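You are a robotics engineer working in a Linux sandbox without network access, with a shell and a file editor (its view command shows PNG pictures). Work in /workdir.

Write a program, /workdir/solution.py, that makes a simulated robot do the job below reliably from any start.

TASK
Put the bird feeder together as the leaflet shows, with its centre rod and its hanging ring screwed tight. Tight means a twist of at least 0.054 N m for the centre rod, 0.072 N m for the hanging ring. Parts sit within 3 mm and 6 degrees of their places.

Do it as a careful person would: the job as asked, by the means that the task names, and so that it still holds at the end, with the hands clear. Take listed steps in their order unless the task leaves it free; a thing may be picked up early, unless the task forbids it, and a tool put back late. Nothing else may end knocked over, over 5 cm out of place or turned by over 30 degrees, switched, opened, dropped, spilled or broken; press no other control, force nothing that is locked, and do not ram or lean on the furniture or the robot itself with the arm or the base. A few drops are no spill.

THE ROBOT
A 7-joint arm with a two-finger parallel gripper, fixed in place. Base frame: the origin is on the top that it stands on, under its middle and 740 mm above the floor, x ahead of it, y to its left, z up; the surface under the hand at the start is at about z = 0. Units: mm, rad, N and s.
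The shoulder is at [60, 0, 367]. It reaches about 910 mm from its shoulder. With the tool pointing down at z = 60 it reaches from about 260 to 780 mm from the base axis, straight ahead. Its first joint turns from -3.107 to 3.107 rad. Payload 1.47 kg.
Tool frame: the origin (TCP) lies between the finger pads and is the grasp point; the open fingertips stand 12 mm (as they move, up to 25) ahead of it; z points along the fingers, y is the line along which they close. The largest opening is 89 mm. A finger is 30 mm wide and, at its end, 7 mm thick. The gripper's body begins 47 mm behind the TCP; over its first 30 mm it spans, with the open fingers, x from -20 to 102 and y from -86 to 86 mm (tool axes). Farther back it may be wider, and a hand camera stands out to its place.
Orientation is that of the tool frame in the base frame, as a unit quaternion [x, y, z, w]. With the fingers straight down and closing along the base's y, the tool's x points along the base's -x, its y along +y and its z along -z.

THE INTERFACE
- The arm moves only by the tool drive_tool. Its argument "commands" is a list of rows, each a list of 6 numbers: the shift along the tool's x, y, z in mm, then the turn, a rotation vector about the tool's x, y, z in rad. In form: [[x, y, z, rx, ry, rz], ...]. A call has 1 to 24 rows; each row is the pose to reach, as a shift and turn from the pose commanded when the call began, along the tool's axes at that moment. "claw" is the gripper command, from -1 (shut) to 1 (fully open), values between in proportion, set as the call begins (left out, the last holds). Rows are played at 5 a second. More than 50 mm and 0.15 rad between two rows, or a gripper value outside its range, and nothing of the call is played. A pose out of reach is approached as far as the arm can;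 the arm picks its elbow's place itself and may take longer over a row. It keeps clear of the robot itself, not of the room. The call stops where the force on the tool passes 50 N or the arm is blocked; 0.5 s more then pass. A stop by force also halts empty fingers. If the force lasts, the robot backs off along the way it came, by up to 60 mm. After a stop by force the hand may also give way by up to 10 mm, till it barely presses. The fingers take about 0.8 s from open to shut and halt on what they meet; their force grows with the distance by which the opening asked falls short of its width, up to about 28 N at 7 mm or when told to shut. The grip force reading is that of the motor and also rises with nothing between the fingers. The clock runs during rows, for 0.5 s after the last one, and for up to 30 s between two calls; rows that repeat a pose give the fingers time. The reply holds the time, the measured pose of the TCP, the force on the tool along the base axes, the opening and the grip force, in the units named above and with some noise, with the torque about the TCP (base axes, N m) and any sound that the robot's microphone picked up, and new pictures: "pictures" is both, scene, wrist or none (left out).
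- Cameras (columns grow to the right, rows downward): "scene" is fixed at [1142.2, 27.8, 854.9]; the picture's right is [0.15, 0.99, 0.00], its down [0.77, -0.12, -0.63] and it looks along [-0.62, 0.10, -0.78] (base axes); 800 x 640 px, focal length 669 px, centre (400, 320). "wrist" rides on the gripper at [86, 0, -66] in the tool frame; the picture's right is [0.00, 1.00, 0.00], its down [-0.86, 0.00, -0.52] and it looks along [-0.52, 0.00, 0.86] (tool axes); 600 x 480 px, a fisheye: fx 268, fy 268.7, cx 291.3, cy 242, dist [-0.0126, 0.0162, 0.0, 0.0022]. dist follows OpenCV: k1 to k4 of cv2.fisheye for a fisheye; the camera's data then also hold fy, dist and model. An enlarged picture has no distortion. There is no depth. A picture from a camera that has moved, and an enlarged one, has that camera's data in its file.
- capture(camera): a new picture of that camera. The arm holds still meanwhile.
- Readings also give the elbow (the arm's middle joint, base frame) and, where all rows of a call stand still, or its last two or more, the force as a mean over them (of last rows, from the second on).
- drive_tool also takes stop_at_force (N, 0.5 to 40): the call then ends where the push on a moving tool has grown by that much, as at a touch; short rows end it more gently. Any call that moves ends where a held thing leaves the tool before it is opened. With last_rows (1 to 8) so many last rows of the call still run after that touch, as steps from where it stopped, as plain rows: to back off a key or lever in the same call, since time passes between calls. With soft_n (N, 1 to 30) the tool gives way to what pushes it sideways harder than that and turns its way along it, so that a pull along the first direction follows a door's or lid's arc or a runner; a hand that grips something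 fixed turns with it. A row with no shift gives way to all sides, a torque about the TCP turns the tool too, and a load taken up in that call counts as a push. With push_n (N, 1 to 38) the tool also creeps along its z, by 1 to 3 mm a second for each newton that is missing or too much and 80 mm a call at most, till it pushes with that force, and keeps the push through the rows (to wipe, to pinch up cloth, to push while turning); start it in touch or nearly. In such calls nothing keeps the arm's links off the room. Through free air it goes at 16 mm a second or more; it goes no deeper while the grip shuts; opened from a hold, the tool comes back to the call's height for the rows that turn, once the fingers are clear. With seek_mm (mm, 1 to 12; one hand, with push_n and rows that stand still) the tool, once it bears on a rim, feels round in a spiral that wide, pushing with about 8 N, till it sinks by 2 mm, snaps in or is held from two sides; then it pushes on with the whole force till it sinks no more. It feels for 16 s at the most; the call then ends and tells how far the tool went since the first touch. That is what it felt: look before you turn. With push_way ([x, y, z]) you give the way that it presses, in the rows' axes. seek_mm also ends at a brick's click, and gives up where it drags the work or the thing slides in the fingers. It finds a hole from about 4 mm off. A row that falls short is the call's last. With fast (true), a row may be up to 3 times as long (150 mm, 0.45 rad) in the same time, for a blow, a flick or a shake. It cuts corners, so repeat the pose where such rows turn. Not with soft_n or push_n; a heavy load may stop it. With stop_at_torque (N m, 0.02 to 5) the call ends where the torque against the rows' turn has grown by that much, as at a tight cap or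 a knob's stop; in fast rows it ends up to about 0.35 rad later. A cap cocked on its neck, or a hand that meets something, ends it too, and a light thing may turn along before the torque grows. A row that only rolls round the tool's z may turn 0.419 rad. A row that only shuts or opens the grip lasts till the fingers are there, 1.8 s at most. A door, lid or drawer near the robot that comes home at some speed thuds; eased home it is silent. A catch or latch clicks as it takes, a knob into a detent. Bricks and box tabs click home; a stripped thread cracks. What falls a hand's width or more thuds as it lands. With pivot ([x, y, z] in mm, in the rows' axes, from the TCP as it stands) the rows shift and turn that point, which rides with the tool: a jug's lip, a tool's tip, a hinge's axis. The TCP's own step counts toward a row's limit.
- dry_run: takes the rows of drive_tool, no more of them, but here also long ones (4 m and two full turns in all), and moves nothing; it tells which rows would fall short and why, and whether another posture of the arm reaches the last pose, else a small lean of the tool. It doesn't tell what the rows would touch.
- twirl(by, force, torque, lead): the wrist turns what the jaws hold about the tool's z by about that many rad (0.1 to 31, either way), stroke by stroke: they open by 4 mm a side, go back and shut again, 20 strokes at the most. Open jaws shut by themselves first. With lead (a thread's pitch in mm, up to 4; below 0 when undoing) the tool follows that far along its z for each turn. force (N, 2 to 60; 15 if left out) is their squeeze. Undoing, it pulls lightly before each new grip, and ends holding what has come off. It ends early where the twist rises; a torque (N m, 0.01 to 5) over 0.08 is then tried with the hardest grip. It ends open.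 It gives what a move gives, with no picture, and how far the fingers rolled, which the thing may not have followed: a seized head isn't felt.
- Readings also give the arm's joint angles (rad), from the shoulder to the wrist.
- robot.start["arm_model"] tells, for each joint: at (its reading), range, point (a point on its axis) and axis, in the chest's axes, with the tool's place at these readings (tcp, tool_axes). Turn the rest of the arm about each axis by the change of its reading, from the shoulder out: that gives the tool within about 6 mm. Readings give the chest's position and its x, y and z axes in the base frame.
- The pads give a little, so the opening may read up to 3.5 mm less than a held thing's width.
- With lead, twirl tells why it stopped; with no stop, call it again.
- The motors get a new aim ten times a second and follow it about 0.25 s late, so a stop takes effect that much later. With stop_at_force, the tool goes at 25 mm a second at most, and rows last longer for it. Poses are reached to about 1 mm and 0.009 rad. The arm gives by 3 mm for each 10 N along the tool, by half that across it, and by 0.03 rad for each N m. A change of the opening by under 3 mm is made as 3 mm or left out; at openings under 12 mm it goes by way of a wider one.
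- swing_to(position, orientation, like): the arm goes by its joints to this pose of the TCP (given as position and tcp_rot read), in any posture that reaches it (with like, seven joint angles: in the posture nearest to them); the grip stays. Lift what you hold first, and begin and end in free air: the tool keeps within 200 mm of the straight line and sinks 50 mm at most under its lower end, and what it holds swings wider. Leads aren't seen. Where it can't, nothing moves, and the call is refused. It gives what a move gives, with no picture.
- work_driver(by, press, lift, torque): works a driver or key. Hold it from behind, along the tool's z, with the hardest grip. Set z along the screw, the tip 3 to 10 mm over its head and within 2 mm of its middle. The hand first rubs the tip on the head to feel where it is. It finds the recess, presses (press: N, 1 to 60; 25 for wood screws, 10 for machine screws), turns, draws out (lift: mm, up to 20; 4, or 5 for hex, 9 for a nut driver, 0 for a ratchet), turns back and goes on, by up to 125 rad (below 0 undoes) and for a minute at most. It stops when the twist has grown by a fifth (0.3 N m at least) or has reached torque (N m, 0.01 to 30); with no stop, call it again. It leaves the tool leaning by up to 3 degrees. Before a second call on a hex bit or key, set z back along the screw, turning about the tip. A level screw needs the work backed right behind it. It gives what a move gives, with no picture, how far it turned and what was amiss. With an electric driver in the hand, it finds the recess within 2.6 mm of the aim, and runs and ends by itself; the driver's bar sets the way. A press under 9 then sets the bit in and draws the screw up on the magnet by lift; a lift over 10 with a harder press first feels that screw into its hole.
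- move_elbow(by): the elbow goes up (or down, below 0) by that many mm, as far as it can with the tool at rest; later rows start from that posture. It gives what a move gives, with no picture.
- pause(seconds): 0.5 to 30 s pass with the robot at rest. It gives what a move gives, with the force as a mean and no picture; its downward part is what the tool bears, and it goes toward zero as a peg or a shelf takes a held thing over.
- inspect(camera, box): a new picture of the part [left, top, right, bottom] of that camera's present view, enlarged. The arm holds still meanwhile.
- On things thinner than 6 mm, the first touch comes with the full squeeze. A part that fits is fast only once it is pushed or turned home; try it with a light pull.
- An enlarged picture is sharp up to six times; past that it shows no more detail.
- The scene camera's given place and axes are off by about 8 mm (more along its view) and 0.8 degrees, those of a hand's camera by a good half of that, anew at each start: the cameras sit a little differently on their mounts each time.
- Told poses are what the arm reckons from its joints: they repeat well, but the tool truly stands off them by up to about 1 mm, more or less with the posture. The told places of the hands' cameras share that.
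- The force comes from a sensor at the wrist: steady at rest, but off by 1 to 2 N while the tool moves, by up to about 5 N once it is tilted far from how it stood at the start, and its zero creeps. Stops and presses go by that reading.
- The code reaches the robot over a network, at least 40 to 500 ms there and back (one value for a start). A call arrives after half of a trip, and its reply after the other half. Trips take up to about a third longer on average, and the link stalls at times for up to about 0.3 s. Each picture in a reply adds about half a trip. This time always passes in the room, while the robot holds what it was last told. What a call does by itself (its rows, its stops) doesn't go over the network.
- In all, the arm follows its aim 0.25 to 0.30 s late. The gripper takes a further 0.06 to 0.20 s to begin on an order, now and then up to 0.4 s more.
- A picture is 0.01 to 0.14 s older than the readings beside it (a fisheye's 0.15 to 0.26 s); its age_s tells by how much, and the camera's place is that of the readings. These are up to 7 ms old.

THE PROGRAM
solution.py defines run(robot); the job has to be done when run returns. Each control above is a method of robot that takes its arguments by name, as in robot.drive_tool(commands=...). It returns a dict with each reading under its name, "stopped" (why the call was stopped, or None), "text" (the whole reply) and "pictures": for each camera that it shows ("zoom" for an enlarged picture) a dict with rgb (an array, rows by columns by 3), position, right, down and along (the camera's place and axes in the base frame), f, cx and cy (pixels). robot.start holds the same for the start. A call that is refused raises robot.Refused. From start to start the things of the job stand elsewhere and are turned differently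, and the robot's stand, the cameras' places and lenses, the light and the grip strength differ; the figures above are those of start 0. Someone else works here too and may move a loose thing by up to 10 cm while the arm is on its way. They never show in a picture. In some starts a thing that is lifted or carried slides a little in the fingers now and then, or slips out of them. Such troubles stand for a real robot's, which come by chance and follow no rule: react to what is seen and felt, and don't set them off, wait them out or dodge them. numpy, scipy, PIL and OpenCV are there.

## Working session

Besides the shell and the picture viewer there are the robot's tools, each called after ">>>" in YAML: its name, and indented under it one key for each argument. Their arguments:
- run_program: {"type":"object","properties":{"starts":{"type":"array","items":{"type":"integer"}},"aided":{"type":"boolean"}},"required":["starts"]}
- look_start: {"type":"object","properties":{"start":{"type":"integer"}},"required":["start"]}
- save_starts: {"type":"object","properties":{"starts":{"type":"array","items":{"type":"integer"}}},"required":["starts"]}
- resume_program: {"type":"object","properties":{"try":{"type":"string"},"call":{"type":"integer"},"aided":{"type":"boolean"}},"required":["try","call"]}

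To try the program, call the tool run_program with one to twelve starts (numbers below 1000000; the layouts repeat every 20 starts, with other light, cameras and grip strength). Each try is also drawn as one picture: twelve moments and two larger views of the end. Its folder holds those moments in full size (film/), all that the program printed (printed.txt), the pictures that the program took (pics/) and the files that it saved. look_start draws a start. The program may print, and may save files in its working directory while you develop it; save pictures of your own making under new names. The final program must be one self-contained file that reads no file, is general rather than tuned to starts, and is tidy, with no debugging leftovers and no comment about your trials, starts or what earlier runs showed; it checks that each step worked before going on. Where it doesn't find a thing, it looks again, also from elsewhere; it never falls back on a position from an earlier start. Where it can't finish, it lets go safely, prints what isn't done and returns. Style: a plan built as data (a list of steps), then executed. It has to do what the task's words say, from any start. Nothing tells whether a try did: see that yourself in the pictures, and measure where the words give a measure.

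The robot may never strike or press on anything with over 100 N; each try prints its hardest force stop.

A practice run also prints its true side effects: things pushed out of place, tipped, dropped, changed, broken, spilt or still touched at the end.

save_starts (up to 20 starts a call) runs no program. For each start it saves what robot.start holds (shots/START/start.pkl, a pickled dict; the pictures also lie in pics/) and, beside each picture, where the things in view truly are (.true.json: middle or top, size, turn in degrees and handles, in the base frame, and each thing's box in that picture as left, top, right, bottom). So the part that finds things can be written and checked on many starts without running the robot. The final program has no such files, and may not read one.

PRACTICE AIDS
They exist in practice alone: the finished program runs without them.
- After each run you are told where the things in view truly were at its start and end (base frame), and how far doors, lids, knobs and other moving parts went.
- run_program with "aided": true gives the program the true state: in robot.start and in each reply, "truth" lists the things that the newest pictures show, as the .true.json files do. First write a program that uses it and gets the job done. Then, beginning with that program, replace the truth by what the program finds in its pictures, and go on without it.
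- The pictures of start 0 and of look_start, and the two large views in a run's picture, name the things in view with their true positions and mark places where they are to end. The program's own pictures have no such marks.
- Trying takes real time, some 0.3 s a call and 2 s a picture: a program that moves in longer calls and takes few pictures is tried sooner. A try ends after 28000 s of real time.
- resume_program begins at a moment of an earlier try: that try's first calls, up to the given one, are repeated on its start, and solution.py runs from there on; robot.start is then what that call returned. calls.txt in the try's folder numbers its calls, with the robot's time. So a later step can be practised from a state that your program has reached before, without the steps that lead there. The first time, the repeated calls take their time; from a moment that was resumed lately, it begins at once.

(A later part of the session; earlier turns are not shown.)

>>> run_program:
  starts: [1012,1016,1017,1018,1019,1020,1021,1023,1024,1025,1029,1031]

```text
start 1012: the program ran to its end; ended at 1147 s after 577 calls; force stops 0; side effects: none; picture: runs/039_start1012/film.png
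truly, at the start (base frame, mm): feeder base middle [588.0, 38.0, 13.0], turned 137.0 degrees; seed cone middle [786.0, -38.0, 21.0], turned 129.0 degrees; grooved post middle [502.0, 255.0, 54.0], turned 135.0 degrees; clear pane middle [231.0, 221.0, 44.0], turned 135.0 degrees; perch middle [329.0, 124.0, 25.0], turned 135.0 degrees; grooved post middle [468.0, 289.0, 54.0], turned 135.0 degrees; clear pane middle [264.0, 255.0, 44.0], turned 135.0 degrees; perch middle [362.0, 157.0, 25.0], turned 135.0 degrees; grooved post middle [434.0, 323.0, 54.0], turned 135.0 degrees; clear pane middle [298.0, 288.0, 44.0], turned 135.0 degrees; perch middle [395.0, 190.0, 25.0], turned 135.0 degrees; grooved post middle [400.0, 356.0, 54.0], turned 135.0 degrees; clear pane middle [331.0, 321.0, 44.0], turned 135.0 degrees; perch middle [428.0, 224.0, 25.0], turned 135.0 degrees; top frame middle [865.0, -143.0, 16.0], turned 129.0 degrees; copper roof middle [689.0, -156.0, 24.0], turned 129.0 degrees
truly, at the end (base frame, mm): feeder base middle [590.0, 37.0, 13.0], turned 136.0 degrees; seed cone middle [591.0, 37.0, 25.0], turned 82.0 degrees; grooved post middle [589.0, 93.0, 58.0], turned 136.0 degrees; clear pane middle [618.0, 66.0, 66.0], turned -44.0 degrees; perch middle [647.0, 97.0, 29.0], turned 136.0 degrees; grooved post middle [591.0, -20.0, 58.0], turned 46.0 degrees; perch middle [532.0, -23.0, 29.0], turned -44.0 degrees; clear pane middle [619.0, 9.0, 66.0], turned 46.0 degrees; perch middle [650.0, -20.0, 29.0], turned 46.0 degrees; grooved post middle [647.0, 38.0, 58.0], turned 136.0 degrees; clear pane middle [561.0, 65.0, 66.0], turned 46.0 degrees; perch middle [530.0, 95.0, 29.0], turned -134.0 degrees; top frame middle [590.0, 37.0,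 112.0], turned 46.0 degrees; copper roof middle [591.0, 37.0, 136.0], turned 139.0 degrees; rain washer middle [590.0, 37.0, 159.0], turned -166.0 degrees; hanging ring middle [590.0, 37.0, 185.0], turned 172.0 degrees
the feeder is complete

start 1016: the program ran to its end; ended at 1399 s after 575 calls; force stops 0; side effects: none; picture: runs/039_start1016/film.png
truly, at the start (base frame, mm): feeder base middle [505.0, 18.0, 13.0], turned 151.0 degrees; seed cone middle [730.0, -27.0, 21.0], turned 135.0 degrees; grooved post middle [431.0, 255.0, 54.0], turned 135.0 degrees; clear pane middle [160.0, 221.0, 44.0], turned 135.0 degrees; perch middle [258.0, 124.0, 25.0], turned 135.0 degrees; grooved post middle [397.0, 289.0, 54.0], turned 135.0 degrees; clear pane middle [194.0, 255.0, 44.0], turned 135.0 degrees; perch middle [194.0, 112.0, 21.0], turned -33.0 degrees; grooved post middle [363.0, 323.0, 54.0], turned 135.0 degrees; clear pane middle [227.0, 288.0, 44.0], turned 135.0 degrees; perch middle [325.0, 190.0, 25.0], turned 135.0 degrees; grooved post middle [329.0, 356.0, 54.0], turned 135.0 degrees; clear pane middle [260.0, 321.0, 44.0], turned 135.0 degrees; perch middle [358.0, 224.0, 25.0], turned 135.0 degrees; top frame middle [821.0, -123.0, 16.0], turned 135.0 degrees; copper roof middle [646.0, -155.0, 24.0], turned 135.0 degrees
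truly, at the end (base frame, mm): feeder base middle [505.0, 17.0, 13.0], turned 151.0 degrees; grooved post middle [559.0, 32.0, 58.0], turned 61.0 degrees; clear pane middle [539.0, -3.0, 66.0], turned -120.0 degrees; perch middle [577.0, -24.0, 29.0], turned 61.0 degrees; perch middle [432.0, 57.0, 29.0], turned 60.0 degrees; grooved post middle [490.0, 71.0, 58.0], turned 60.0 degrees; perch middle [464.0, -56.0, 29.0], turned -29.0 degrees; grooved post middle [520.0, -38.0, 58.0], turned 61.0 degrees; clear pane middle [524.0, 51.0, 66.0], turned -29.0 degrees; perch middle [546.0, 89.0, 29.0], turned 151.0 degrees; top frame middle [505.0, 17.0, 112.0], turned 61.0 degrees; copper roof middle [505.0, 17.0, 136.0], turned 157.0 degrees; rain washer middle [505.0, 17.0, 159.0], turned -73.0 degrees; hanging ring middle [505.0, 17.0, 185.0], turned 87.0 degrees; feeder leaflet middle [327.0, -186.0, 133.0], turned 140.0 degrees; pane tray middle [291.0, 253.0, 15.0], turned 135.0 degrees
cone: the fingers closed on nothing
the feeder is complete

start 1017: the program ran to its end; ended at 1290 s after 609 calls; force stops 0; side effects: none; picture: runs/039_start1017/film.png
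truly, at the start (base frame, mm): feeder base middle [515.0, 15.0, 13.0], turned -44.0 degrees; seed cone middle [716.0, -44.0, 21.0], turned 135.0 degrees; grooved post middle [435.0, 257.0, 54.0], turned 135.0 degrees; clear pane middle [165.0, 222.0, 44.0], turned 135.0 degrees; perch middle [263.0, 125.0, 25.0], turned 135.0 degrees; grooved post middle [401.0, 291.0, 54.0], turned 135.0 degrees; clear pane middle [198.0, 255.0, 44.0], turned 135.0 degrees; perch middle [296.0, 159.0, 25.0], turned 135.0 degrees; grooved post middle [367.0, 325.0, 54.0], turned 135.0 degrees; clear pane middle [231.0, 289.0, 44.0], turned 135.0 degrees; perch middle [329.0, 192.0, 25.0], turned 135.0 degrees; grooved post middle [333.0, 358.0, 54.0], turned 135.0 degrees; clear pane middle [264.0, 322.0, 44.0], turned 135.0 degrees; perch middle [415.0, 328.0, 25.0], turned 134.0 degrees; top frame middle [805.0, -141.0, 16.0], turned 135.0 degrees; copper roof middle [631.0, -171.0, 24.0], turned 135.0 degrees
truly, at the end (base frame, mm): feeder base middle [515.0, 17.0, 13.0], turned -45.0 degrees; grooved post middle [516.0, 74.0, 58.0], turned 135.0 degrees; clear pane middle [544.0, 45.0, 66.0], turned 134.0 degrees; perch middle [575.0, 75.0, 29.0], turned 134.0 degrees; grooved post middle [515.0, -39.0, 58.0], turned 44.0 degrees; perch middle [456.0, -41.0, 29.0], turned -45.0 degrees; clear pane middle [544.0, -11.0, 66.0], turned 44.0 degrees; perch middle [573.0, -42.0, 29.0], turned 44.0 degrees; grooved post middle [572.0, 17.0, 58.0], turned 134.0 degrees; clear pane middle [487.0, 46.0, 66.0], turned 45.0 degrees; perch middle [457.0, 77.0, 29.0], turned -135.0 degrees; top frame middle [516.0, 17.0, 112.0], turned -136.0 degrees; copper roof middle [516.0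, 18.0, 136.0], turned 156.0 degrees; rain washer middle [516.0, 18.0, 159.0], turned -172.0 degrees; hanging ring middle [515.0, 17.0, 185.0], turned 172.0 degrees; pane tray middle [295.0, 254.0, 15.0], turned 136.0 degrees
perch 1: the fingers closed on nothing
the feeder is complete

start 1018: the program ran to its end; ended at 1241 s after 582 calls; force stops 0; side effects: none; picture: runs/039_start1018/film.png
truly, at the start (base frame, mm): feeder base middle [581.0, 27.0, 13.0], turned 124.0 degrees; seed cone middle [786.0, -44.0, 21.0], turned 135.0 degrees; grooved post middle [502.0, 255.0, 54.0], turned 135.0 degrees; clear pane middle [231.0, 221.0, 44.0], turned 135.0 degrees; perch middle [329.0, 124.0, 25.0], turned 135.0 degrees; grooved post middle [468.0, 289.0, 54.0], turned 135.0 degrees; clear pane middle [264.0, 255.0, 44.0], turned 135.0 degrees; perch middle [230.0, 152.0, 21.0], turned -56.0 degrees; grooved post middle [434.0, 323.0, 54.0], turned 135.0 degrees; clear pane middle [298.0, 288.0, 44.0], turned 135.0 degrees; perch middle [395.0, 190.0, 25.0], turned 135.0 degrees; grooved post middle [400.0, 356.0, 54.0], turned 135.0 degrees; clear pane middle [331.0, 321.0, 44.0], turned 135.0 degrees; perch middle [428.0, 224.0, 25.0], turned 135.0 degrees; top frame middle [876.0, -141.0, 16.0], turned 135.0 degrees; copper roof middle [701.0, -171.0, 24.0], turned 135.0 degrees
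truly, at the end (base frame, mm): feeder base middle [581.0, 27.0, 13.0], turned 124.0 degrees; grooved post middle [592.0, 82.0, 58.0], turned 123.0 degrees; clear pane middle [615.0, 49.0, 66.0], turned -56.0 degrees; perch middle [650.0, 73.0, 29.0], turned 123.0 degrees; grooved post middle [570.0, -28.0, 58.0], turned 124.0 degrees; perch middle [512.0, -19.0, 29.0], turned 124.0 degrees; grooved post middle [525.0, 38.0, 58.0], turned 124.0 degrees; clear pane middle [603.0, -7.0, 66.0], turned 34.0 degrees; perch middle [627.0, -42.0, 29.0], turned 33.0 degrees; grooved post middle [636.0, 16.0, 58.0], turned 123.0 degrees; clear pane middle [558.0, 61.0, 66.0], turned 34.0 degrees; perch middle [534.0, 96.0, 29.0], turned -146.0 degrees; top frame middle [581.0, 27.0, 112.0], turned -147.0 degrees; copper roof middle [581.0, 27.0, 136.0], turned 150.0 degrees; rain washer middle [581.0, 27.0, 159.0], turned 109.0 degrees; hanging ring middle [581.0, 27.0, 185.0], turned 149.0 degrees
the feeder is complete

start 1019: the program ran to its end; ended at 1199 s after 615 calls; force stops 0; side effects: none; picture: runs/039_start1019/film.png
truly, at the start (base frame, mm): feeder base middle [583.0, 9.0, 13.0], turned -138.0 degrees; seed cone middle [786.0, -44.0, 21.0], turned 135.0 degrees; grooved post middle [502.0, 255.0, 54.0], turned 135.0 degrees; clear pane middle [231.0, 221.0, 44.0], turned 135.0 degrees; perch middle [329.0, 124.0, 25.0], turned 135.0 degrees; grooved post middle [468.0, 289.0, 54.0], turned 135.0 degrees; clear pane middle [264.0, 255.0, 44.0], turned 135.0 degrees; perch middle [362.0, 157.0, 25.0], turned 135.0 degrees; grooved post middle [434.0, 323.0, 54.0], turned 135.0 degrees; clear pane middle [298.0, 288.0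, 44.0], turned 135.0 degrees; perch middle [395.0, 190.0, 25.0], turned 135.0 degrees; grooved post middle [400.0, 356.0, 54.0], turned 135.0 degrees; clear pane middle [331.0, 321.0, 44.0], turned 135.0 degrees; perch middle [428.0, 224.0, 25.0], turned 135.0 degrees; top frame middle [876.0, -141.0, 16.0], turned 135.0 degrees; copper roof middle [701.0, -171.0, 24.0], turned 135.0 degrees
truly, at the end (base frame, mm): feeder base middle [586.0, 9.0, 13.0], turned -140.0 degrees; grooved post middle [591.0, 65.0, 58.0], turned 130.0 degrees; clear pane middle [617.0, 35.0, 66.0], turned -50.0 degrees; perch middle [649.0, 62.0, 29.0], turned 130.0 degrees; perch middle [523.0, -44.0, 29.0], turned -50.0 degrees; grooved post middle [529.0, 14.0, 58.0], turned 130.0 degrees; perch middle [640.0, -55.0, 29.0], turned 40.0 degrees; grooved post middle [642.0, 4.0, 58.0], turned 130.0 degrees; clear pane middle [560.0, 40.0, 66.0], turned 40.0 degrees; perch middle [532.0, 72.0, 29.0], turned -140.0 degrees; top frame middle [586.0, 9.0, 112.0], turned -140.0 degrees; copper roof middle [586.0, 9.0, 136.0], turned 143.0 degrees; rain washer middle [586.0, 9.0, 159.0], turned -164.0 degrees; hanging ring middle [586.0, 9.0, 185.0], turned 99.0 degrees; feeder leaflet middle [389.0, -153.0, 133.0], turned 134.0 degrees; pane tray middle [362.0, 253.0, 15.0], turned 135.0 degrees
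perch 1: the part does not go in
the feeder is complete

start 1020: the program ran to its end; ended at 1198 s after 596 calls; force stops 0; side effects: none; picture: runs/039_start1020/film.png
truly, at the start (base frame, mm): feeder base middle [503.0, 42.0, 13.0], turned 139.0 degrees; seed cone middle [729.0, -30.0, 21.0], turned 133.0 degrees; grooved post middle [431.0, 255.0, 54.0], turned 135.0 degrees; clear pane middle [160.0, 221.0, 44.0], turned 135.0 degrees; perch middle [258.0, 124.0, 25.0], turned 135.0 degrees; grooved post middle [397.0, 289.0, 54.0], turned 135.0 degrees; clear pane middle [194.0, 255.0, 44.0], turned 135.0 degrees; perch middle [291.0, 157.0, 25.0], turned 135.0 degrees; grooved post middle [363.0, 323.0, 54.0], turned 135.0 degrees; clear pane middle [227.0, 288.0, 44.0], turned 135.0 degrees; perch middle [325.0, 190.0, 25.0], turned 135.0 degrees; grooved post middle [329.0, 356.0, 54.0], turned 135.0 degrees; clear pane middle [260.0, 321.0, 44.0], turned 135.0 degrees; perch middle [358.0, 224.0, 25.0], turned 135.0 degrees; top frame middle [815.0, -130.0, 16.0], turned 133.0 degrees; copper roof middle [640.0, -154.0, 24.0], turned 133.0 degrees
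truly, at the end (base frame, mm): feeder base middle [502.0, 43.0, 13.0], turned 138.0 degrees; grooved post middle [499.0, 100.0, 58.0], turned 138.0 degrees; clear pane middle [529.0, 73.0, 66.0], turned 138.0 degrees; perch middle [557.0, 105.0, 29.0], turned 138.0 degrees; grooved post middle [505.0, -13.0, 58.0], turned 48.0 degrees; perch middle [447.0, -19.0, 29.0], turned -42.0 degrees; clear pane middle [532.0, 17.0, 66.0], turned 48.0 degrees; perch middle [564.0, -12.0, 29.0], turned 48.0 degrees; grooved post middle [559.0, 46.0, 58.0], turned 138.0 degrees; clear pane middle [473.0, 70.0, 66.0], turned 48.0 degrees; perch middle [441.0, 99.0, 29.0], turned -133.0 degrees; top frame middle [502.0, 43.0, 112.0], turned -132.0 degrees; copper roof middle [502.0, 43.0, 136.0], turned 150.0 degrees; rain washer middle [502.0, 43.0, 159.0], turned 176.0 degrees; hanging ring middle [502.0, 43.0, 185.0], turned 153.0 degrees; pane tray middle [291.0, 253.0, 15.0], turned 135.0 degrees
cone: the part is not where it was seen
the feeder is complete

start 1021: the program ran to its end; ended at 1546 s after 735 calls; force stops 0; side effects: none; picture: runs/039_start1021/film.png
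truly, at the start (base frame, mm): feeder base middle [578.0, 41.0, 13.0], turned 134.0 degrees; seed cone middle [786.0, -44.0, 21.0], turned 135.0 degrees; grooved post middle [502.0, 255.0, 54.0], turned 135.0 degrees; clear pane middle [231.0, 221.0, 44.0], turned 135.0 degrees; perch middle [329.0, 124.0, 25.0], turned 135.0 degrees; grooved post middle [468.0, 289.0, 54.0], turned 135.0 degrees; clear pane middle [264.0, 255.0, 44.0], turned 135.0 degrees; perch middle [362.0, 157.0, 25.0], turned 135.0 degrees; grooved post middle [405.0, 294.0, 18.0], turned 135.0 degrees; clear pane middle [298.0, 288.0, 44.0], turned 135.0 degrees; perch middle [452.0, 364.0, 14.0], turned -58.0 degrees; grooved post middle [400.0, 356.0, 54.0], turned 135.0 degrees; clear pane middle [331.0, 321.0, 44.0], turned 135.0 degrees; perch middle [428.0, 224.0, 25.0], turned 135.0 degrees; top frame middle [876.0, -141.0, 16.0], turned 135.0 degrees; copper roof middle [701.0, -171.0, 24.0], turned 135.0 degrees
truly, at the end (base frame, mm): feeder base middle [578.0, 41.0, 13.0], turned 134.0 degrees; grooved post middle [579.0, 98.0, 58.0], turned 134.0 degrees; clear pane middle [607.0, 69.0, 66.0], turned -46.0 degrees; perch middle [638.0, 98.0, 29.0], turned 134.0 degrees; grooved post middle [576.0, -16.0, 58.0], turned 43.0 degrees; perch middle [518.0, -17.0, 29.0], turned -46.0 degrees; clear pane middle [606.0, 12.0, 66.0], turned 44.0 degrees; perch middle [635.0, -19.0, 29.0], turned 44.0 degrees; grooved post middle [634.0, 40.0, 58.0], turned 134.0 degrees; clear pane middle [550.0, 70.0, 66.0], turned 44.0 degrees; perch middle [521.0, 101.0, 29.0], turned -136.0 degrees; copper roof middle [578.0, 41.0, 136.0], turned 156.0 degrees; rain washer middle [578.0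, 42.0, 159.0], turned -160.0 degrees; hanging ring middle [578.0, 41.0, 185.0], turned 162.0 degrees; pane tray middle [362.0, 253.0, 15.0], turned 135.0 degrees; feeder leaflet middle [413.0, -201.0, 133.0], turned 130.0 degrees
pane 3: the part slipped out of the fingers
perch 2: the part slipped out of the fingers
the feeder is complete

start 1023: the program ran to its end; ended at 2120 s after 710 calls; force stops 0; side effects: none; picture: runs/039_start1023/film.png
truly, at the start (base frame, mm): feeder base middle [571.0, 108.0, 13.0], turned 132.0 degrees; seed cone middle [801.0, 42.0, 21.0], turned 128.0 degrees; grooved post middle [502.0, 325.0, 54.0], turned 135.0 degrees; clear pane middle [231.0, 292.0, 44.0], turned 135.0 degrees; perch middle [329.0, 195.0, 25.0], turned 135.0 degrees; grooved post middle [468.0, 359.0, 54.0], turned 135.0 degrees; clear pane middle [264.0, 325.0, 44.0], turned 135.0 degrees; perch middle [362.0, 228.0, 25.0], turned 135.0 degrees; grooved post middle [434.0, 393.0, 54.0], turned 135.0 degrees; clear pane middle [298.0, 359.0, 44.0], turned 135.0 degrees; perch middle [395.0, 261.0, 25.0], turned 135.0 degrees; grooved post middle [400.0, 427.0, 54.0], turned 135.0 degrees; clear pane middle [331.0, 392.0, 44.0], turned 135.0 degrees; perch middle [428.0, 294.0, 25.0], turned 135.0 degrees; top frame middle [878.0, -65.0, 16.0], turned 128.0 degrees; copper roof middle [701.0, -74.0, 24.0], turned 128.0 degrees
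truly, at the end (base frame, mm): feeder base middle [571.0, 108.0, 13.0], turned 132.0 degrees; seed cone middle [570.0, 107.0, 25.0], turned -59.0 degrees; grooved post middle [573.0, 164.0, 58.0], turned 133.0 degrees; clear pane middle [601.0, 134.0, 66.0], turned -48.0 degrees; perch middle [329.0, 194.0, 25.0], turned 135.0 degrees; grooved post middle [568.0, 51.0, 58.0], turned 132.0 degrees; clear pane middle [541.0, 80.0, 66.0], turned -48.0 degrees; perch middle [362.0, 228.0, 25.0], turned 135.0 degrees; grooved post middle [514.0, 110.0, 58.0], turned 133.0 degrees; clear pane middle [598.0, 78.0, 66.0], turned 43.0 degrees; perch middle [395.0, 261.0, 25.0], turned 135.0 degrees; grooved post middle [627.0, 105.0, 58.0], turned 132.0 degrees; clear pane middle [544.0, 137.0, 66.0], turned 43.0 degrees; perch middle [515.0, 169.0, 29.0], turned -138.0 degrees; top frame middle [878.0, -65.0, 16.0], turned 128.0 degrees; copper roof middle [701.0, -74.0, 24.0], turned 128.0 degrees
pane 1: the part is not where it was seen
perch 2: no grip is in reach
perch 2: no grip is in reach
perch 2: the part is not where it was seen
perch 2: the part was not found
perch 2: the part is not where it was seen
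perch 2: the part was not found
perch 2: the part is not where it was seen
perch 2: the part is not where it was seen
perch 2: the part was not found
perch 2: the part is not where it was seen
perch 2: the part is not where it was seen
perch 2: the part was not found
perch 2: the part was not found
perch 2: the part is not where it was seen
perch 2: the part was not found
perch 2: the part is not where it was seen
stopped: the perch 2 could not be fitted
not done: perch 2, perch 3, perch 4, frame, roof, washer, ring

start 1024: the program ran to its end; ended at 1168 s after 567 calls; force stops 0; side effects: none; picture: runs/039_start1024/film.png
truly, at the start (base frame, mm): feeder base middle [550.0, 34.0, 13.0], turned 132.0 degrees; seed cone middle [716.0, -44.0, 21.0], turned 135.0 degrees; grooved post middle [431.0, 255.0, 54.0], turned 135.0 degrees; clear pane middle [160.0, 221.0, 44.0], turned 135.0 degrees; perch middle [258.0, 124.0, 25.0], turned 135.0 degrees; grooved post middle [397.0, 289.0, 54.0], turned 135.0 degrees; clear pane middle [194.0, 255.0, 44.0], turned 135.0 degrees; perch middle [291.0, 157.0, 25.0], turned 135.0 degrees; grooved post middle [363.0, 323.0, 54.0], turned 135.0 degrees; clear pane middle [227.0, 288.0, 44.0], turned 135.0 degrees; perch middle [237.0, 69.0, 21.0], turned -39.0 degrees; grooved post middle [329.0, 356.0, 54.0], turned 135.0 degrees; clear pane middle [260.0, 321.0, 44.0], turned 135.0 degrees; perch middle [358.0, 224.0, 25.0], turned 135.0 degrees; top frame middle [805.0, -141.0, 16.0], turned 135.0 degrees; copper roof middle [631.0, -171.0, 24.0], turned 135.0 degrees
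truly, at the end (base frame, mm): feeder base middle [550.0, 30.0, 13.0], turned 128.0 degrees; grooved post middle [556.0, 87.0, 58.0], turned 128.0 degrees; clear pane middle [582.0, 55.0, 66.0], turned 128.0 degrees; perch middle [615.0, 82.0, 29.0], turned 128.0 degrees; grooved post middle [543.0, -26.0, 58.0], turned 128.0 degrees; perch middle [485.0, -21.0, 29.0], turned -52.0 degrees; clear pane middle [575.0, -1.0, 66.0], turned 38.0 degrees; perch middle [601.0, -35.0, 29.0], turned -141.0 degrees; grooved post middle [606.0, 24.0, 58.0], turned 128.0 degrees; clear pane middle [525.0, 62.0, 66.0], turned 38.0 degrees; perch middle [499.0, 96.0, 29.0], turned -142.0 degrees; top frame middle [550.0, 31.0, 112.0], turned 128.0 degrees; copper roof middle [550.0, 30.0, 136.0], turned 166.0 degrees; rain washer middle [550.0, 30.0, 159.0], turned 1.0 degrees; hanging ring middle [550.0, 31.0, 185.0], turned 74.0 degrees; pane tray middle [291.0, 253.0, 15.0], turned 135.0 degrees
the feeder is complete

start 1025: the program ran to its end; ended at 19 s after 7 calls; force stops 0; side effects: none; picture: runs/039_start1025/film.png
truly, at the start (base frame, mm): feeder base middle [426.0, 63.0, 13.0], turned 38.0 degrees; seed cone middle [382.0, -157.0, 21.0], turned 46.0 degrees; grooved post middle [679.0, 134.0, 54.0], turned 45.0 degrees; clear pane middle [646.0, 405.0, 44.0], turned 45.0 degrees; perch middle [569.0, 434.0, 5.0], turned -124.0 degrees; grooved post middle [713.0, 168.0, 54.0], turned 45.0 degrees; clear pane middle [679.0, 372.0, 44.0], turned 45.0 degrees; perch middle [581.0, 274.0, 25.0], turned 45.0 degrees; grooved post middle [747.0, 202.0, 54.0], turned 45.0 degrees; clear pane middle [712.0, 339.0, 44.0], turned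 45.0 degrees; perch middle [614.0, 241.0, 25.0], turned 45.0 degrees; grooved post middle [781.0, 236.0, 54.0], turned 45.0 degrees; clear pane middle [745.0, 305.0, 44.0], turned 45.0 degrees; perch middle [648.0, 208.0, 25.0], turned 45.0 degrees; top frame middle [287.0, -249.0, 16.0], turned 46.0 degrees; copper roof middle [254.0, -75.0, 24.0], turned 46.0 degrees
truly, at the end (base frame, mm): feeder base middle [426.0, 63.0, 13.0], turned 38.0 degrees; seed cone middle [382.0, -157.0, 21.0], turned 46.0 degrees; grooved post middle [679.0, 134.0, 54.0], turned 45.0 degrees; clear pane middle [646.0, 405.0, 44.0], turned 45.0 degrees; perch middle [569.0, 434.0, 5.0], turned -124.0 degrees; grooved post middle [713.0, 168.0, 54.0], turned 45.0 degrees; clear pane middle [679.0, 372.0, 44.0], turned 45.0 degrees; perch middle [581.0, 274.0, 25.0], turned 45.0 degrees; grooved post middle [747.0, 202.0, 54.0], turned 45.0 degrees; clear pane middle [712.0, 339.0, 44.0], turned 45.0 degrees; perch middle [614.0, 241.0, 25.0], turned 45.0 degrees; grooved post middle [781.0, 236.0, 54.0], turned 45.0 degrees; clear pane middle [745.0, 305.0, 44.0], turned 45.0 degrees; perch middle [648.0, 208.0, 25.0], turned 45.0 degrees; top frame middle [287.0, -249.0, 16.0], turned 46.0 degrees; copper roof middle [254.0, -75.0, 24.0], turned 46.0 degrees
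looking round: there is no clear way for the arm
looking round: there is no clear way for the arm
looking round: there is no clear way for the arm
stopped: the things of the job were not found
not done: rod 1, cone, post 1, post 2, post 3, post 4, pane 1, pane 2, pane 3, pane 4, perch 1, perch 2, perch 3, perch 4, frame, roof, washer, ring

start 1029: the program ran to its end; ended at 1167 s after 578 calls; force stops 0; side effects: none; picture: runs/039_start1029/film.png
truly, at the start (base frame, mm): feeder base middle [419.0, 65.0, 13.0], turned 43.0 degrees; seed cone middle [381.0, -156.0, 21.0], turned 46.0 degrees; grooved post middle [679.0, 134.0, 54.0], turned 45.0 degrees; clear pane middle [646.0, 405.0, 44.0], turned 45.0 degrees; perch middle [548.0, 308.0, 25.0], turned 45.0 degrees; grooved post middle [713.0, 168.0, 54.0], turned 45.0 degrees; clear pane middle [679.0, 372.0, 44.0], turned 45.0 degrees; perch middle [581.0, 274.0, 25.0], turned 45.0 degrees; grooved post middle [747.0, 202.0, 54.0], turned 45.0 degrees; clear pane middle [712.0, 339.0, 44.0], turned 45.0 degrees; perch middle [614.0, 241.0, 25.0], turned 45.0 degrees; grooved post middle [781.0, 236.0, 54.0], turned 45.0 degrees; clear pane middle [745.0, 305.0, 44.0], turned 45.0 degrees; perch middle [648.0, 208.0, 25.0], turned 45.0 degrees; top frame middle [286.0, -248.0, 16.0], turned 46.0 degrees; copper roof middle [252.0, -74.0, 24.0], turned 46.0 degrees
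truly, at the end (base frame, mm): feeder base middle [421.0, 64.0, 13.0], turned 43.0 degrees; grooved post middle [423.0, 121.0, 58.0], turned 43.0 degrees; perch middle [482.0, 121.0, 29.0], turned -47.0 degrees; grooved post middle [419.0, 8.0, 58.0], turned 43.0 degrees; clear pane middle [392.0, 37.0, 66.0], turned 133.0 degrees; perch middle [360.0, 8.0, 29.0], turned -47.0 degrees; grooved post middle [364.0, 66.0, 58.0], turned 43.0 degrees; clear pane middle [448.0, 36.0, 66.0], turned 43.0 degrees; perch middle [477.0, 4.0, 29.0], turned 43.0 degrees; grooved post middle [477.0, 62.0, 58.0], turned 133.0 degrees; clear pane middle [393.0, 94.0, 66.0], turned 43.0 degrees; perch middle [364.0, 125.0, 29.0], turned 43.0 degrees; top frame middle [420.0, 64.0, 112.0], turned 133.0 degrees; copper roof middle [421.0, 64.0, 136.0], turned 82.0 degrees; rain washer middle [421.0, 64.0, 159.0], turned 117.0 degrees; hanging ring middle [421.0, 65.0, 185.0], turned 0.0 degrees
the feeder is complete

start 1031: the program ran to its end; ended at 1354 s after 585 calls; force stops 0; side effects: none; picture: runs/039_start1031/film.png
truly, at the start (base frame, mm): feeder base middle [558.0, 57.0, 13.0], turned 132.0 degrees; seed cone middle [716.0, -44.0, 21.0], turned 135.0 degrees; grooved post middle [431.0, 255.0, 54.0], turned 135.0 degrees; clear pane middle [160.0, 221.0, 44.0], turned 135.0 degrees; perch middle [258.0, 124.0, 25.0], turned 135.0 degrees; grooved post middle [397.0, 289.0, 54.0], turned 135.0 degrees; clear pane middle [194.0, 255.0, 44.0], turned 135.0 degrees; perch middle [181.0, 140.0, 21.0], turned 137.0 degrees; grooved post middle [363.0, 323.0, 54.0], turned 135.0 degrees; clear pane middle [227.0, 288.0, 44.0], turned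 135.0 degrees; perch middle [325.0, 190.0, 25.0], turned 135.0 degrees; grooved post middle [329.0, 356.0, 54.0], turned 135.0 degrees; clear pane middle [260.0, 321.0, 44.0], turned 135.0 degrees; perch middle [358.0, 224.0, 25.0], turned 135.0 degrees; top frame middle [805.0, -141.0, 16.0], turned 135.0 degrees; copper roof middle [631.0, -171.0, 24.0], turned 135.0 degrees
truly, at the end (base frame, mm): feeder base middle [559.0, 58.0, 13.0], turned 131.0 degrees; grooved post middle [563.0, 114.0, 58.0], turned 131.0 degrees; clear pane middle [590.0, 84.0, 66.0], turned 131.0 degrees; perch middle [621.0, 112.0, 29.0], turned 132.0 degrees; grooved post middle [555.0, 1.0, 58.0], turned 131.0 degrees; perch middle [497.0, 3.0, 29.0], turned -49.0 degrees; clear pane middle [585.0, 28.0, 66.0], turned 41.0 degrees; perch middle [613.0, -4.0, 29.0], turned 41.0 degrees; grooved post middle [615.0, 54.0, 58.0], turned 131.0 degrees; clear pane middle [533.0, 88.0, 66.0], turned 41.0 degrees; perch middle [504.0, 120.0, 29.0], turned -139.0 degrees; top frame middle [559.0, 58.0, 112.0], turned 130.0 degrees; copper roof middle [560.0, 58.0, 136.0], turned 157.0 degrees; rain washer middle [560.0, 58.0, 159.0], turned -140.0 degrees; hanging ring middle [559.0, 58.0, 185.0], turned 83.0 degrees; pane tray middle [311.0, 275.0, 15.0], turned 137.0 degrees
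perch 4: the part is not where it was seen
the feeder is complete
```

```bash
cd /workdir; cat runs/039_start1025/calls.txt; ls runs/039_start1025/pics; sed -n 1,73p src/d_arm.py; sed -n 200,364p src/d_arm.py
```

```text
1 1.9 s drive_tool
2 2.2 s capture
3 7.7 s drive_tool
4 7.9 s capture
5 13.3 s drive_tool
6 13.6 s capture
7 18.9 s drive_tool
000_scene.json
000_scene.png
000_wrist.json
000_wrist.png
002_scene.json
002_scene.png
005_scene.json
005_scene.png
008_scene.json
008_scene.png

# ---------------------------------------------------------------- the arm

LINK_RADIUS, LINK_MARGIN = 58.0, 15.0
LINE, SWING = "line", "swing"
ROUGHLY_KNOWN = {"leaflet": 12.0, "stand": 1.5}
GUIDES = ("base", "rack", "tray")
FIXED = ("stand", "mast", "room")


class Joints:
    """The arm's model: where its tool and links stand at given joint angles."""

    def __init__(self, start):
        model = start["arm_model"]
        chest = pose(start["chest position"], np.array(start["chest axes"]).T)
        self.points = carry(chest, model["point"])
        self.axes = unit(np.array(model["axis"]) @ chest[:3, :3].T)
        self.tool = chest @ pose(model["tcp"], np.array(model["tool_axes"]).T)
        self.at = np.array(model["at"])
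        self.low, self.high = np.array(model["range"]).T + [[0.08], [-0.08]]

    def forward(self, angles):
        """The tool's pose, and a point and the direction of each joint's axis."""
        rotation, shift, points, axes = np.eye(3), np.zeros(3), [], []
        for point, axis, angle in zip(self.points, self.axes, angles - self.at):
            points.append(rotation @ point + shift)
            axes.append(rotation @ axis)
            rotation = rotation @ turn(axis * angle)
            shift = points[-1] - rotation @ point
        return pose(shift, rotation) @ self.tool, np.array(points), np.array(axes)

    def bearing(self, point):
        return np.arctan2(*(point - self.points[0])[1::-1])

    def wrist_turn(self, tool):
        """About how far the last joint stands from its middle at a tool pose."""
        level = turn(np.cross(tool[:3, 2], -UP)) @ tool[:3, :3]
        return wrap(self.bearing(carry(tool, (0, 0, -200))) - heading(level))

    def solve(self, tool):
        """Joint angles for a tool pose with the elbow and the forearm about upright, or None."""
        angles = np.array([self.bearing(carry(tool, (0, 0, -200))), 0, 0, 2.1, 0, 1.1, self.wrist_turn(tool)])
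        upright = np.diag([0, 0, 0.02, 0, 0.012, 0, 0])
        for _ in range(25):
            now, points, axes = self.forward(angles)
            miss = np.r_[(tool - now)[:3, 3] / 300, cv2.Rodrigues(tool[:3, :3] @ now[:3, :3].T)[0][:, 0]]
            slopes = np.r_[np.cross(axes, now[:3, 3] - points).T / 300, axes.T, upright]
            step = np.linalg.solve(slopes.T @ slopes + 1e-4 * np.eye(7), slopes.T @ np.r_[miss, -upright @ angles])
            if norm(miss) < 3e-3 and norm(step) < 0.03:
                return angles
            angles = np.clip(angles + step * min(1.0, 0.5 / norm(step)), self.low, self.high)
        return None

    def strain(self, angles):
        """How awkward a posture is: near a joint's end, stretched out at elbow or wrist, or twisted."""
        room = np.minimum(angles - self.low, self.high - angles)
        stretch = max(0.75 - angles[3], 0) + max(0.35 - abs(angles[5]), 0)
        return np.maximum(0.45 - room, 0).sum() + stretch + 0.1 * (angles[2] ** 2 + angles[4] ** 2)

    def links(self, angles):
        """Points along the middle of the arm, from the shoulder to the hand; elbow and wrist bulge to one side."""
        tool, points, axes = self.forward(angles)
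        chain = [points[1], points[2], points[3], points[3] - 70 * axes[3], points[5] - 170 * axes[4],
                 points[5] - 50 * axes[5], points[5] + 15 * axes[5], carry(tool, (0, 0, -245)), carry(tool, (0, 0, -170))]
        return np.vstack([along(a, b, 30) for a, b in zip(chain, chain[1:])])


def twisted(angles):
    """Whether the elbow stands out to one side."""
    return abs(angles[2]) > 0.35


        """The fixed camera's view of some points."""
        view = View(self.enlarge("scene", self.scene, carry(inv(self.scene.pose), points), margin), covers=[self.hand])
        view.pose = self.scene.pose
        return view


class Space:
    """What stands on the table, and the ways that keep clear of it."""

    def __init__(self, arm):
        self.arm, self.joints = arm, arm.joints
        self.things = {name: Body(SHAPES[name], np.eye(4)) for name in ("stand", "mast")}

    def others(self, *names):
        return [body for name, body in self.things.items() if name not in names]

    def bearer(self, point):
        """The name of the base or the tray that lies under a point, if any."""
        low = (point * (1, 1, 0) + 2 * UP)[None]
        return next((name for name in GUIDES if self.things[name].distance(low)[0] < 0), None)

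    def floor_at(self, point):
        bearer = self.bearer(point)
        return SHAPES[bearer].floor if bearer else 0.0

    def unsink(self, body):
        """Raises a body that was measured a little into what it lies on."""
        depth = max(self.floor_at(vertex) - vertex[2] for vertex in body.vertices)
        body.pose = raised(body.pose, np.clip(depth, 0, 1.0))

    def move(self, guide, place):
        """Notes a new place of the base or a tray, and so of all that stands on it."""
        change = level(place) @ inv(self.things[guide].pose)
        for body in [body for body in self.others("leaflet", *FIXED) if self.bearer(body.centre) == guide]:
            body.pose = change @ body.pose

    def clear(self, body, margin, skip=()):
        """Whether a body keeps a margin from the table and the things, and more from the leaflet."""
        if body.vertices[:, 2].min() < min(margin, 10):
            return False
        for name, other in self.things.items():
            need = margin + ROUGHLY_KNOWN.get(name, 0)
            if name not in skip and gap_between(body, other, need) < need:
                return False
        return True

    def vacant(self, kind, place, name):
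        """Whether no part, the named one aside, is in the way of one of that kind at a pose."""
        body = Body(SHAPES[kind], place)
        return all(gap_between(body, other, 0) > -1.5 and other.distance(carry(place, body.shape.core)).min() > -0.5
                   for other in self.others(name, *GUIDES))

    def steady(self, name, body):
        """Whether a loose part could rest as it is, with its middle over the points at which something bears it."""
        points = carry(body.pose, np.vstack([solid.points for solid in body.shape.solids]))
        gaps = np.min([points[:, 2], *(other.distance(points) for other in self.others(name, "leaflet"))], 0)
        feet = points[gaps < np.clip(gaps.min(), 0, 3) + 4] - body.centre
        return (feet @ around(UP, 16).T > -3).any(0).all()

    def link_gaps(self, angles):
        """How far the links keep from the table and from each thing that is near them."""
        links, gaps = self.joints.links(angles), []
        for body in self.others("stand"):
            near = norm(links - body.centre, axis=1).min() < body.shape.radius + LINK_RADIUS + LINK_MARGIN
            gaps.append(body.distance(links).min() if near else np.inf)
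        return np.array([links[:, 2].min(), *gaps]) - LINK_RADIUS

    def links_clear(self, angles, margin=LINK_MARGIN):
        return (self.link_gaps(angles) > margin).all()

    def hand_clear(self, tool, opening, margin):
        """Whether the hand and its load are clear of everything at a pose."""
        held = self.arm.held
        bodies = [Body(hand_shape(round(opening)), tool)] + ([Body(held.shape, tool @ held.pose)] if held else [])
        return all(self.clear(body, margin) for body in bodies)

    def free(self, tool, angles, opening, margin, link_margin=LINK_MARGIN):
        return self.links_clear(angles, np.minimum(margin, link_margin)) and self.hand_clear(tool, opening, margin)

    def leg(self, start, angles, goal, refused):
        """How the arm can go from one pose to another: (manner, goal, its angles), or None.

        refused holds the poses that the robot would not swing to. From a twisted posture,
        in which the links may start out too near a thing, it is enough that they get no nearer.
        """
        ends = self.joints.solve(goal)
        if ends is None:
            return None
        sliding = apart(start, goal) < 270 and norm(turn_of(inv(start) @ goal)) < 0.15
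        straight = abs(ends - angles).max() < (1.8 if sliding else 0.7) and (sliding or not twisted(angles))
        link_margin = np.minimum(self.link_gaps(angles) - 1, LINK_MARGIN) if twisted(angles) else LINK_MARGIN
        if not straight and any(distance(goal, other) < 1 for other in refused):
            return None
        length = max(apart(start, goal), 200 * abs(ends - angles).max())
        for share in np.linspace(0, 1, int(length / 18) + 2)[1:]:
            now = angles + share * (ends - angles)
            tool = between(start, goal, share) if straight else self.joints.forward(now)[0]
            margin = np.clip(0.25 * length * min(share, 1 - share), 3, 12 if straight else 30)
            if not self.free(tool, now, self.arm.opening, margin, link_margin):
                return None
        return LINE if straight else SWING, goal, ends

    def route(self, goal, refused):
        """The lowest and most direct way to a pose that is clear, as a list of legs, or None."""
        start, known = self.arm.tool, {}

        def exits(tool):
            lifts = [(h, raised(tool, h)) for h in (0, 50, 110, 180, 260)]
            return lifts + [(h + 30, backed(tool, h)) for h in (70, 150) if tool[2, 2] > -0.98]

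        middles = [(0, None)] + [(cost + 150, tool) for cost, tool in self.waypoints(start, goal)]
        ways = itertools.product(enumerate(exits(start)), enumerate(middles), enumerate(exits(goal)))
        for way in sorted(ways, key=lambda way: sum(cost for _, (cost, _) in way)):
            stops = [((k, index), tool) for k, (index, (_, tool)) in enumerate(way) if index] + [("goal", goal)]
            legs, name, tool, angles = [], "start", start, self.arm.angles
            for next_name, next_tool in stops:
                if (name, next_name) not in known:
                    known[name, next_name] = self.leg(tool, angles, next_tool, refused)
                if known[name, next_name] is None:
                    break
                legs.append(known[name, next_name])
                name, (_, tool, angles) = next_name, legs[-1]
            else:
                return legs
        return None

    def waypoints(self, start, goal):
        """Poses high over the middle of the work, with the hand pointing down."""
        middle = self.things["base"].centre if "base" in self.things else start[:3, 3]
        bearing = self.joints.bearing(middle)
        yaw = bearing - (self.joints.wrist_turn(start) + self.joints.wrist_turn(goal)) / 2
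        place = self.joints.points[0][:2] + 420 * np.array([np.cos(bearing), np.sin(bearing)])
        return [(z - 350, pose((*place, z), pointing_down(yaw))) for z in (350, 430, 520)]

    def rise(self):
        """Takes the hand higher, where more ways are open."""
        arm = self.arm
        way = [raised(arm.tool, height) for height in range(10, 90, 10)]
        if arm.tool[2, 3] > 350 or not all(self.hand_clear(tool, arm.opening, 3) for tool in way):
            raise Trouble("there is no clear way for the arm")
        arm.line(way[-1], 5, stop_at_force=10)

    def travel(self, goal):
        """Goes through free air to a pose; where the robot refuses a swing, it takes a way without that one."""
        arm, refused = self.arm, []
        if twisted(arm.angles) and not self.links_clear(arm.angles):
            arm.lift_elbow()
        for _ in range(8):
            legs = self.route(goal, refused)
            if legs is None:
                self.rise()
                continue
            try:
                for manner, tool, angles in legs:
                    if manner == SWING:
                        arm.swing(tool, angles)
                    else:
                        arm.line(tool, 45)
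                    if arm.stopped or apart(arm.tool, tool) > 8:
                        raise Trouble(f"the arm stopped on its way: {arm.stopped}")
                return
            except arm.robot.Refused:
                dbg("swing refused", xyz(tool), angles)
                refused.append(tool)
        raise Trouble("none of the ways that were tried led there")
```

>>> save_starts:
  starts: [1025,1023]

```text
shots/1025: start.pkl, pics/000_scene.true.json, pics/000_wrist.true.json
shots/1023: start.pkl, pics/000_scene.true.json, pics/000_wrist.true.json
```

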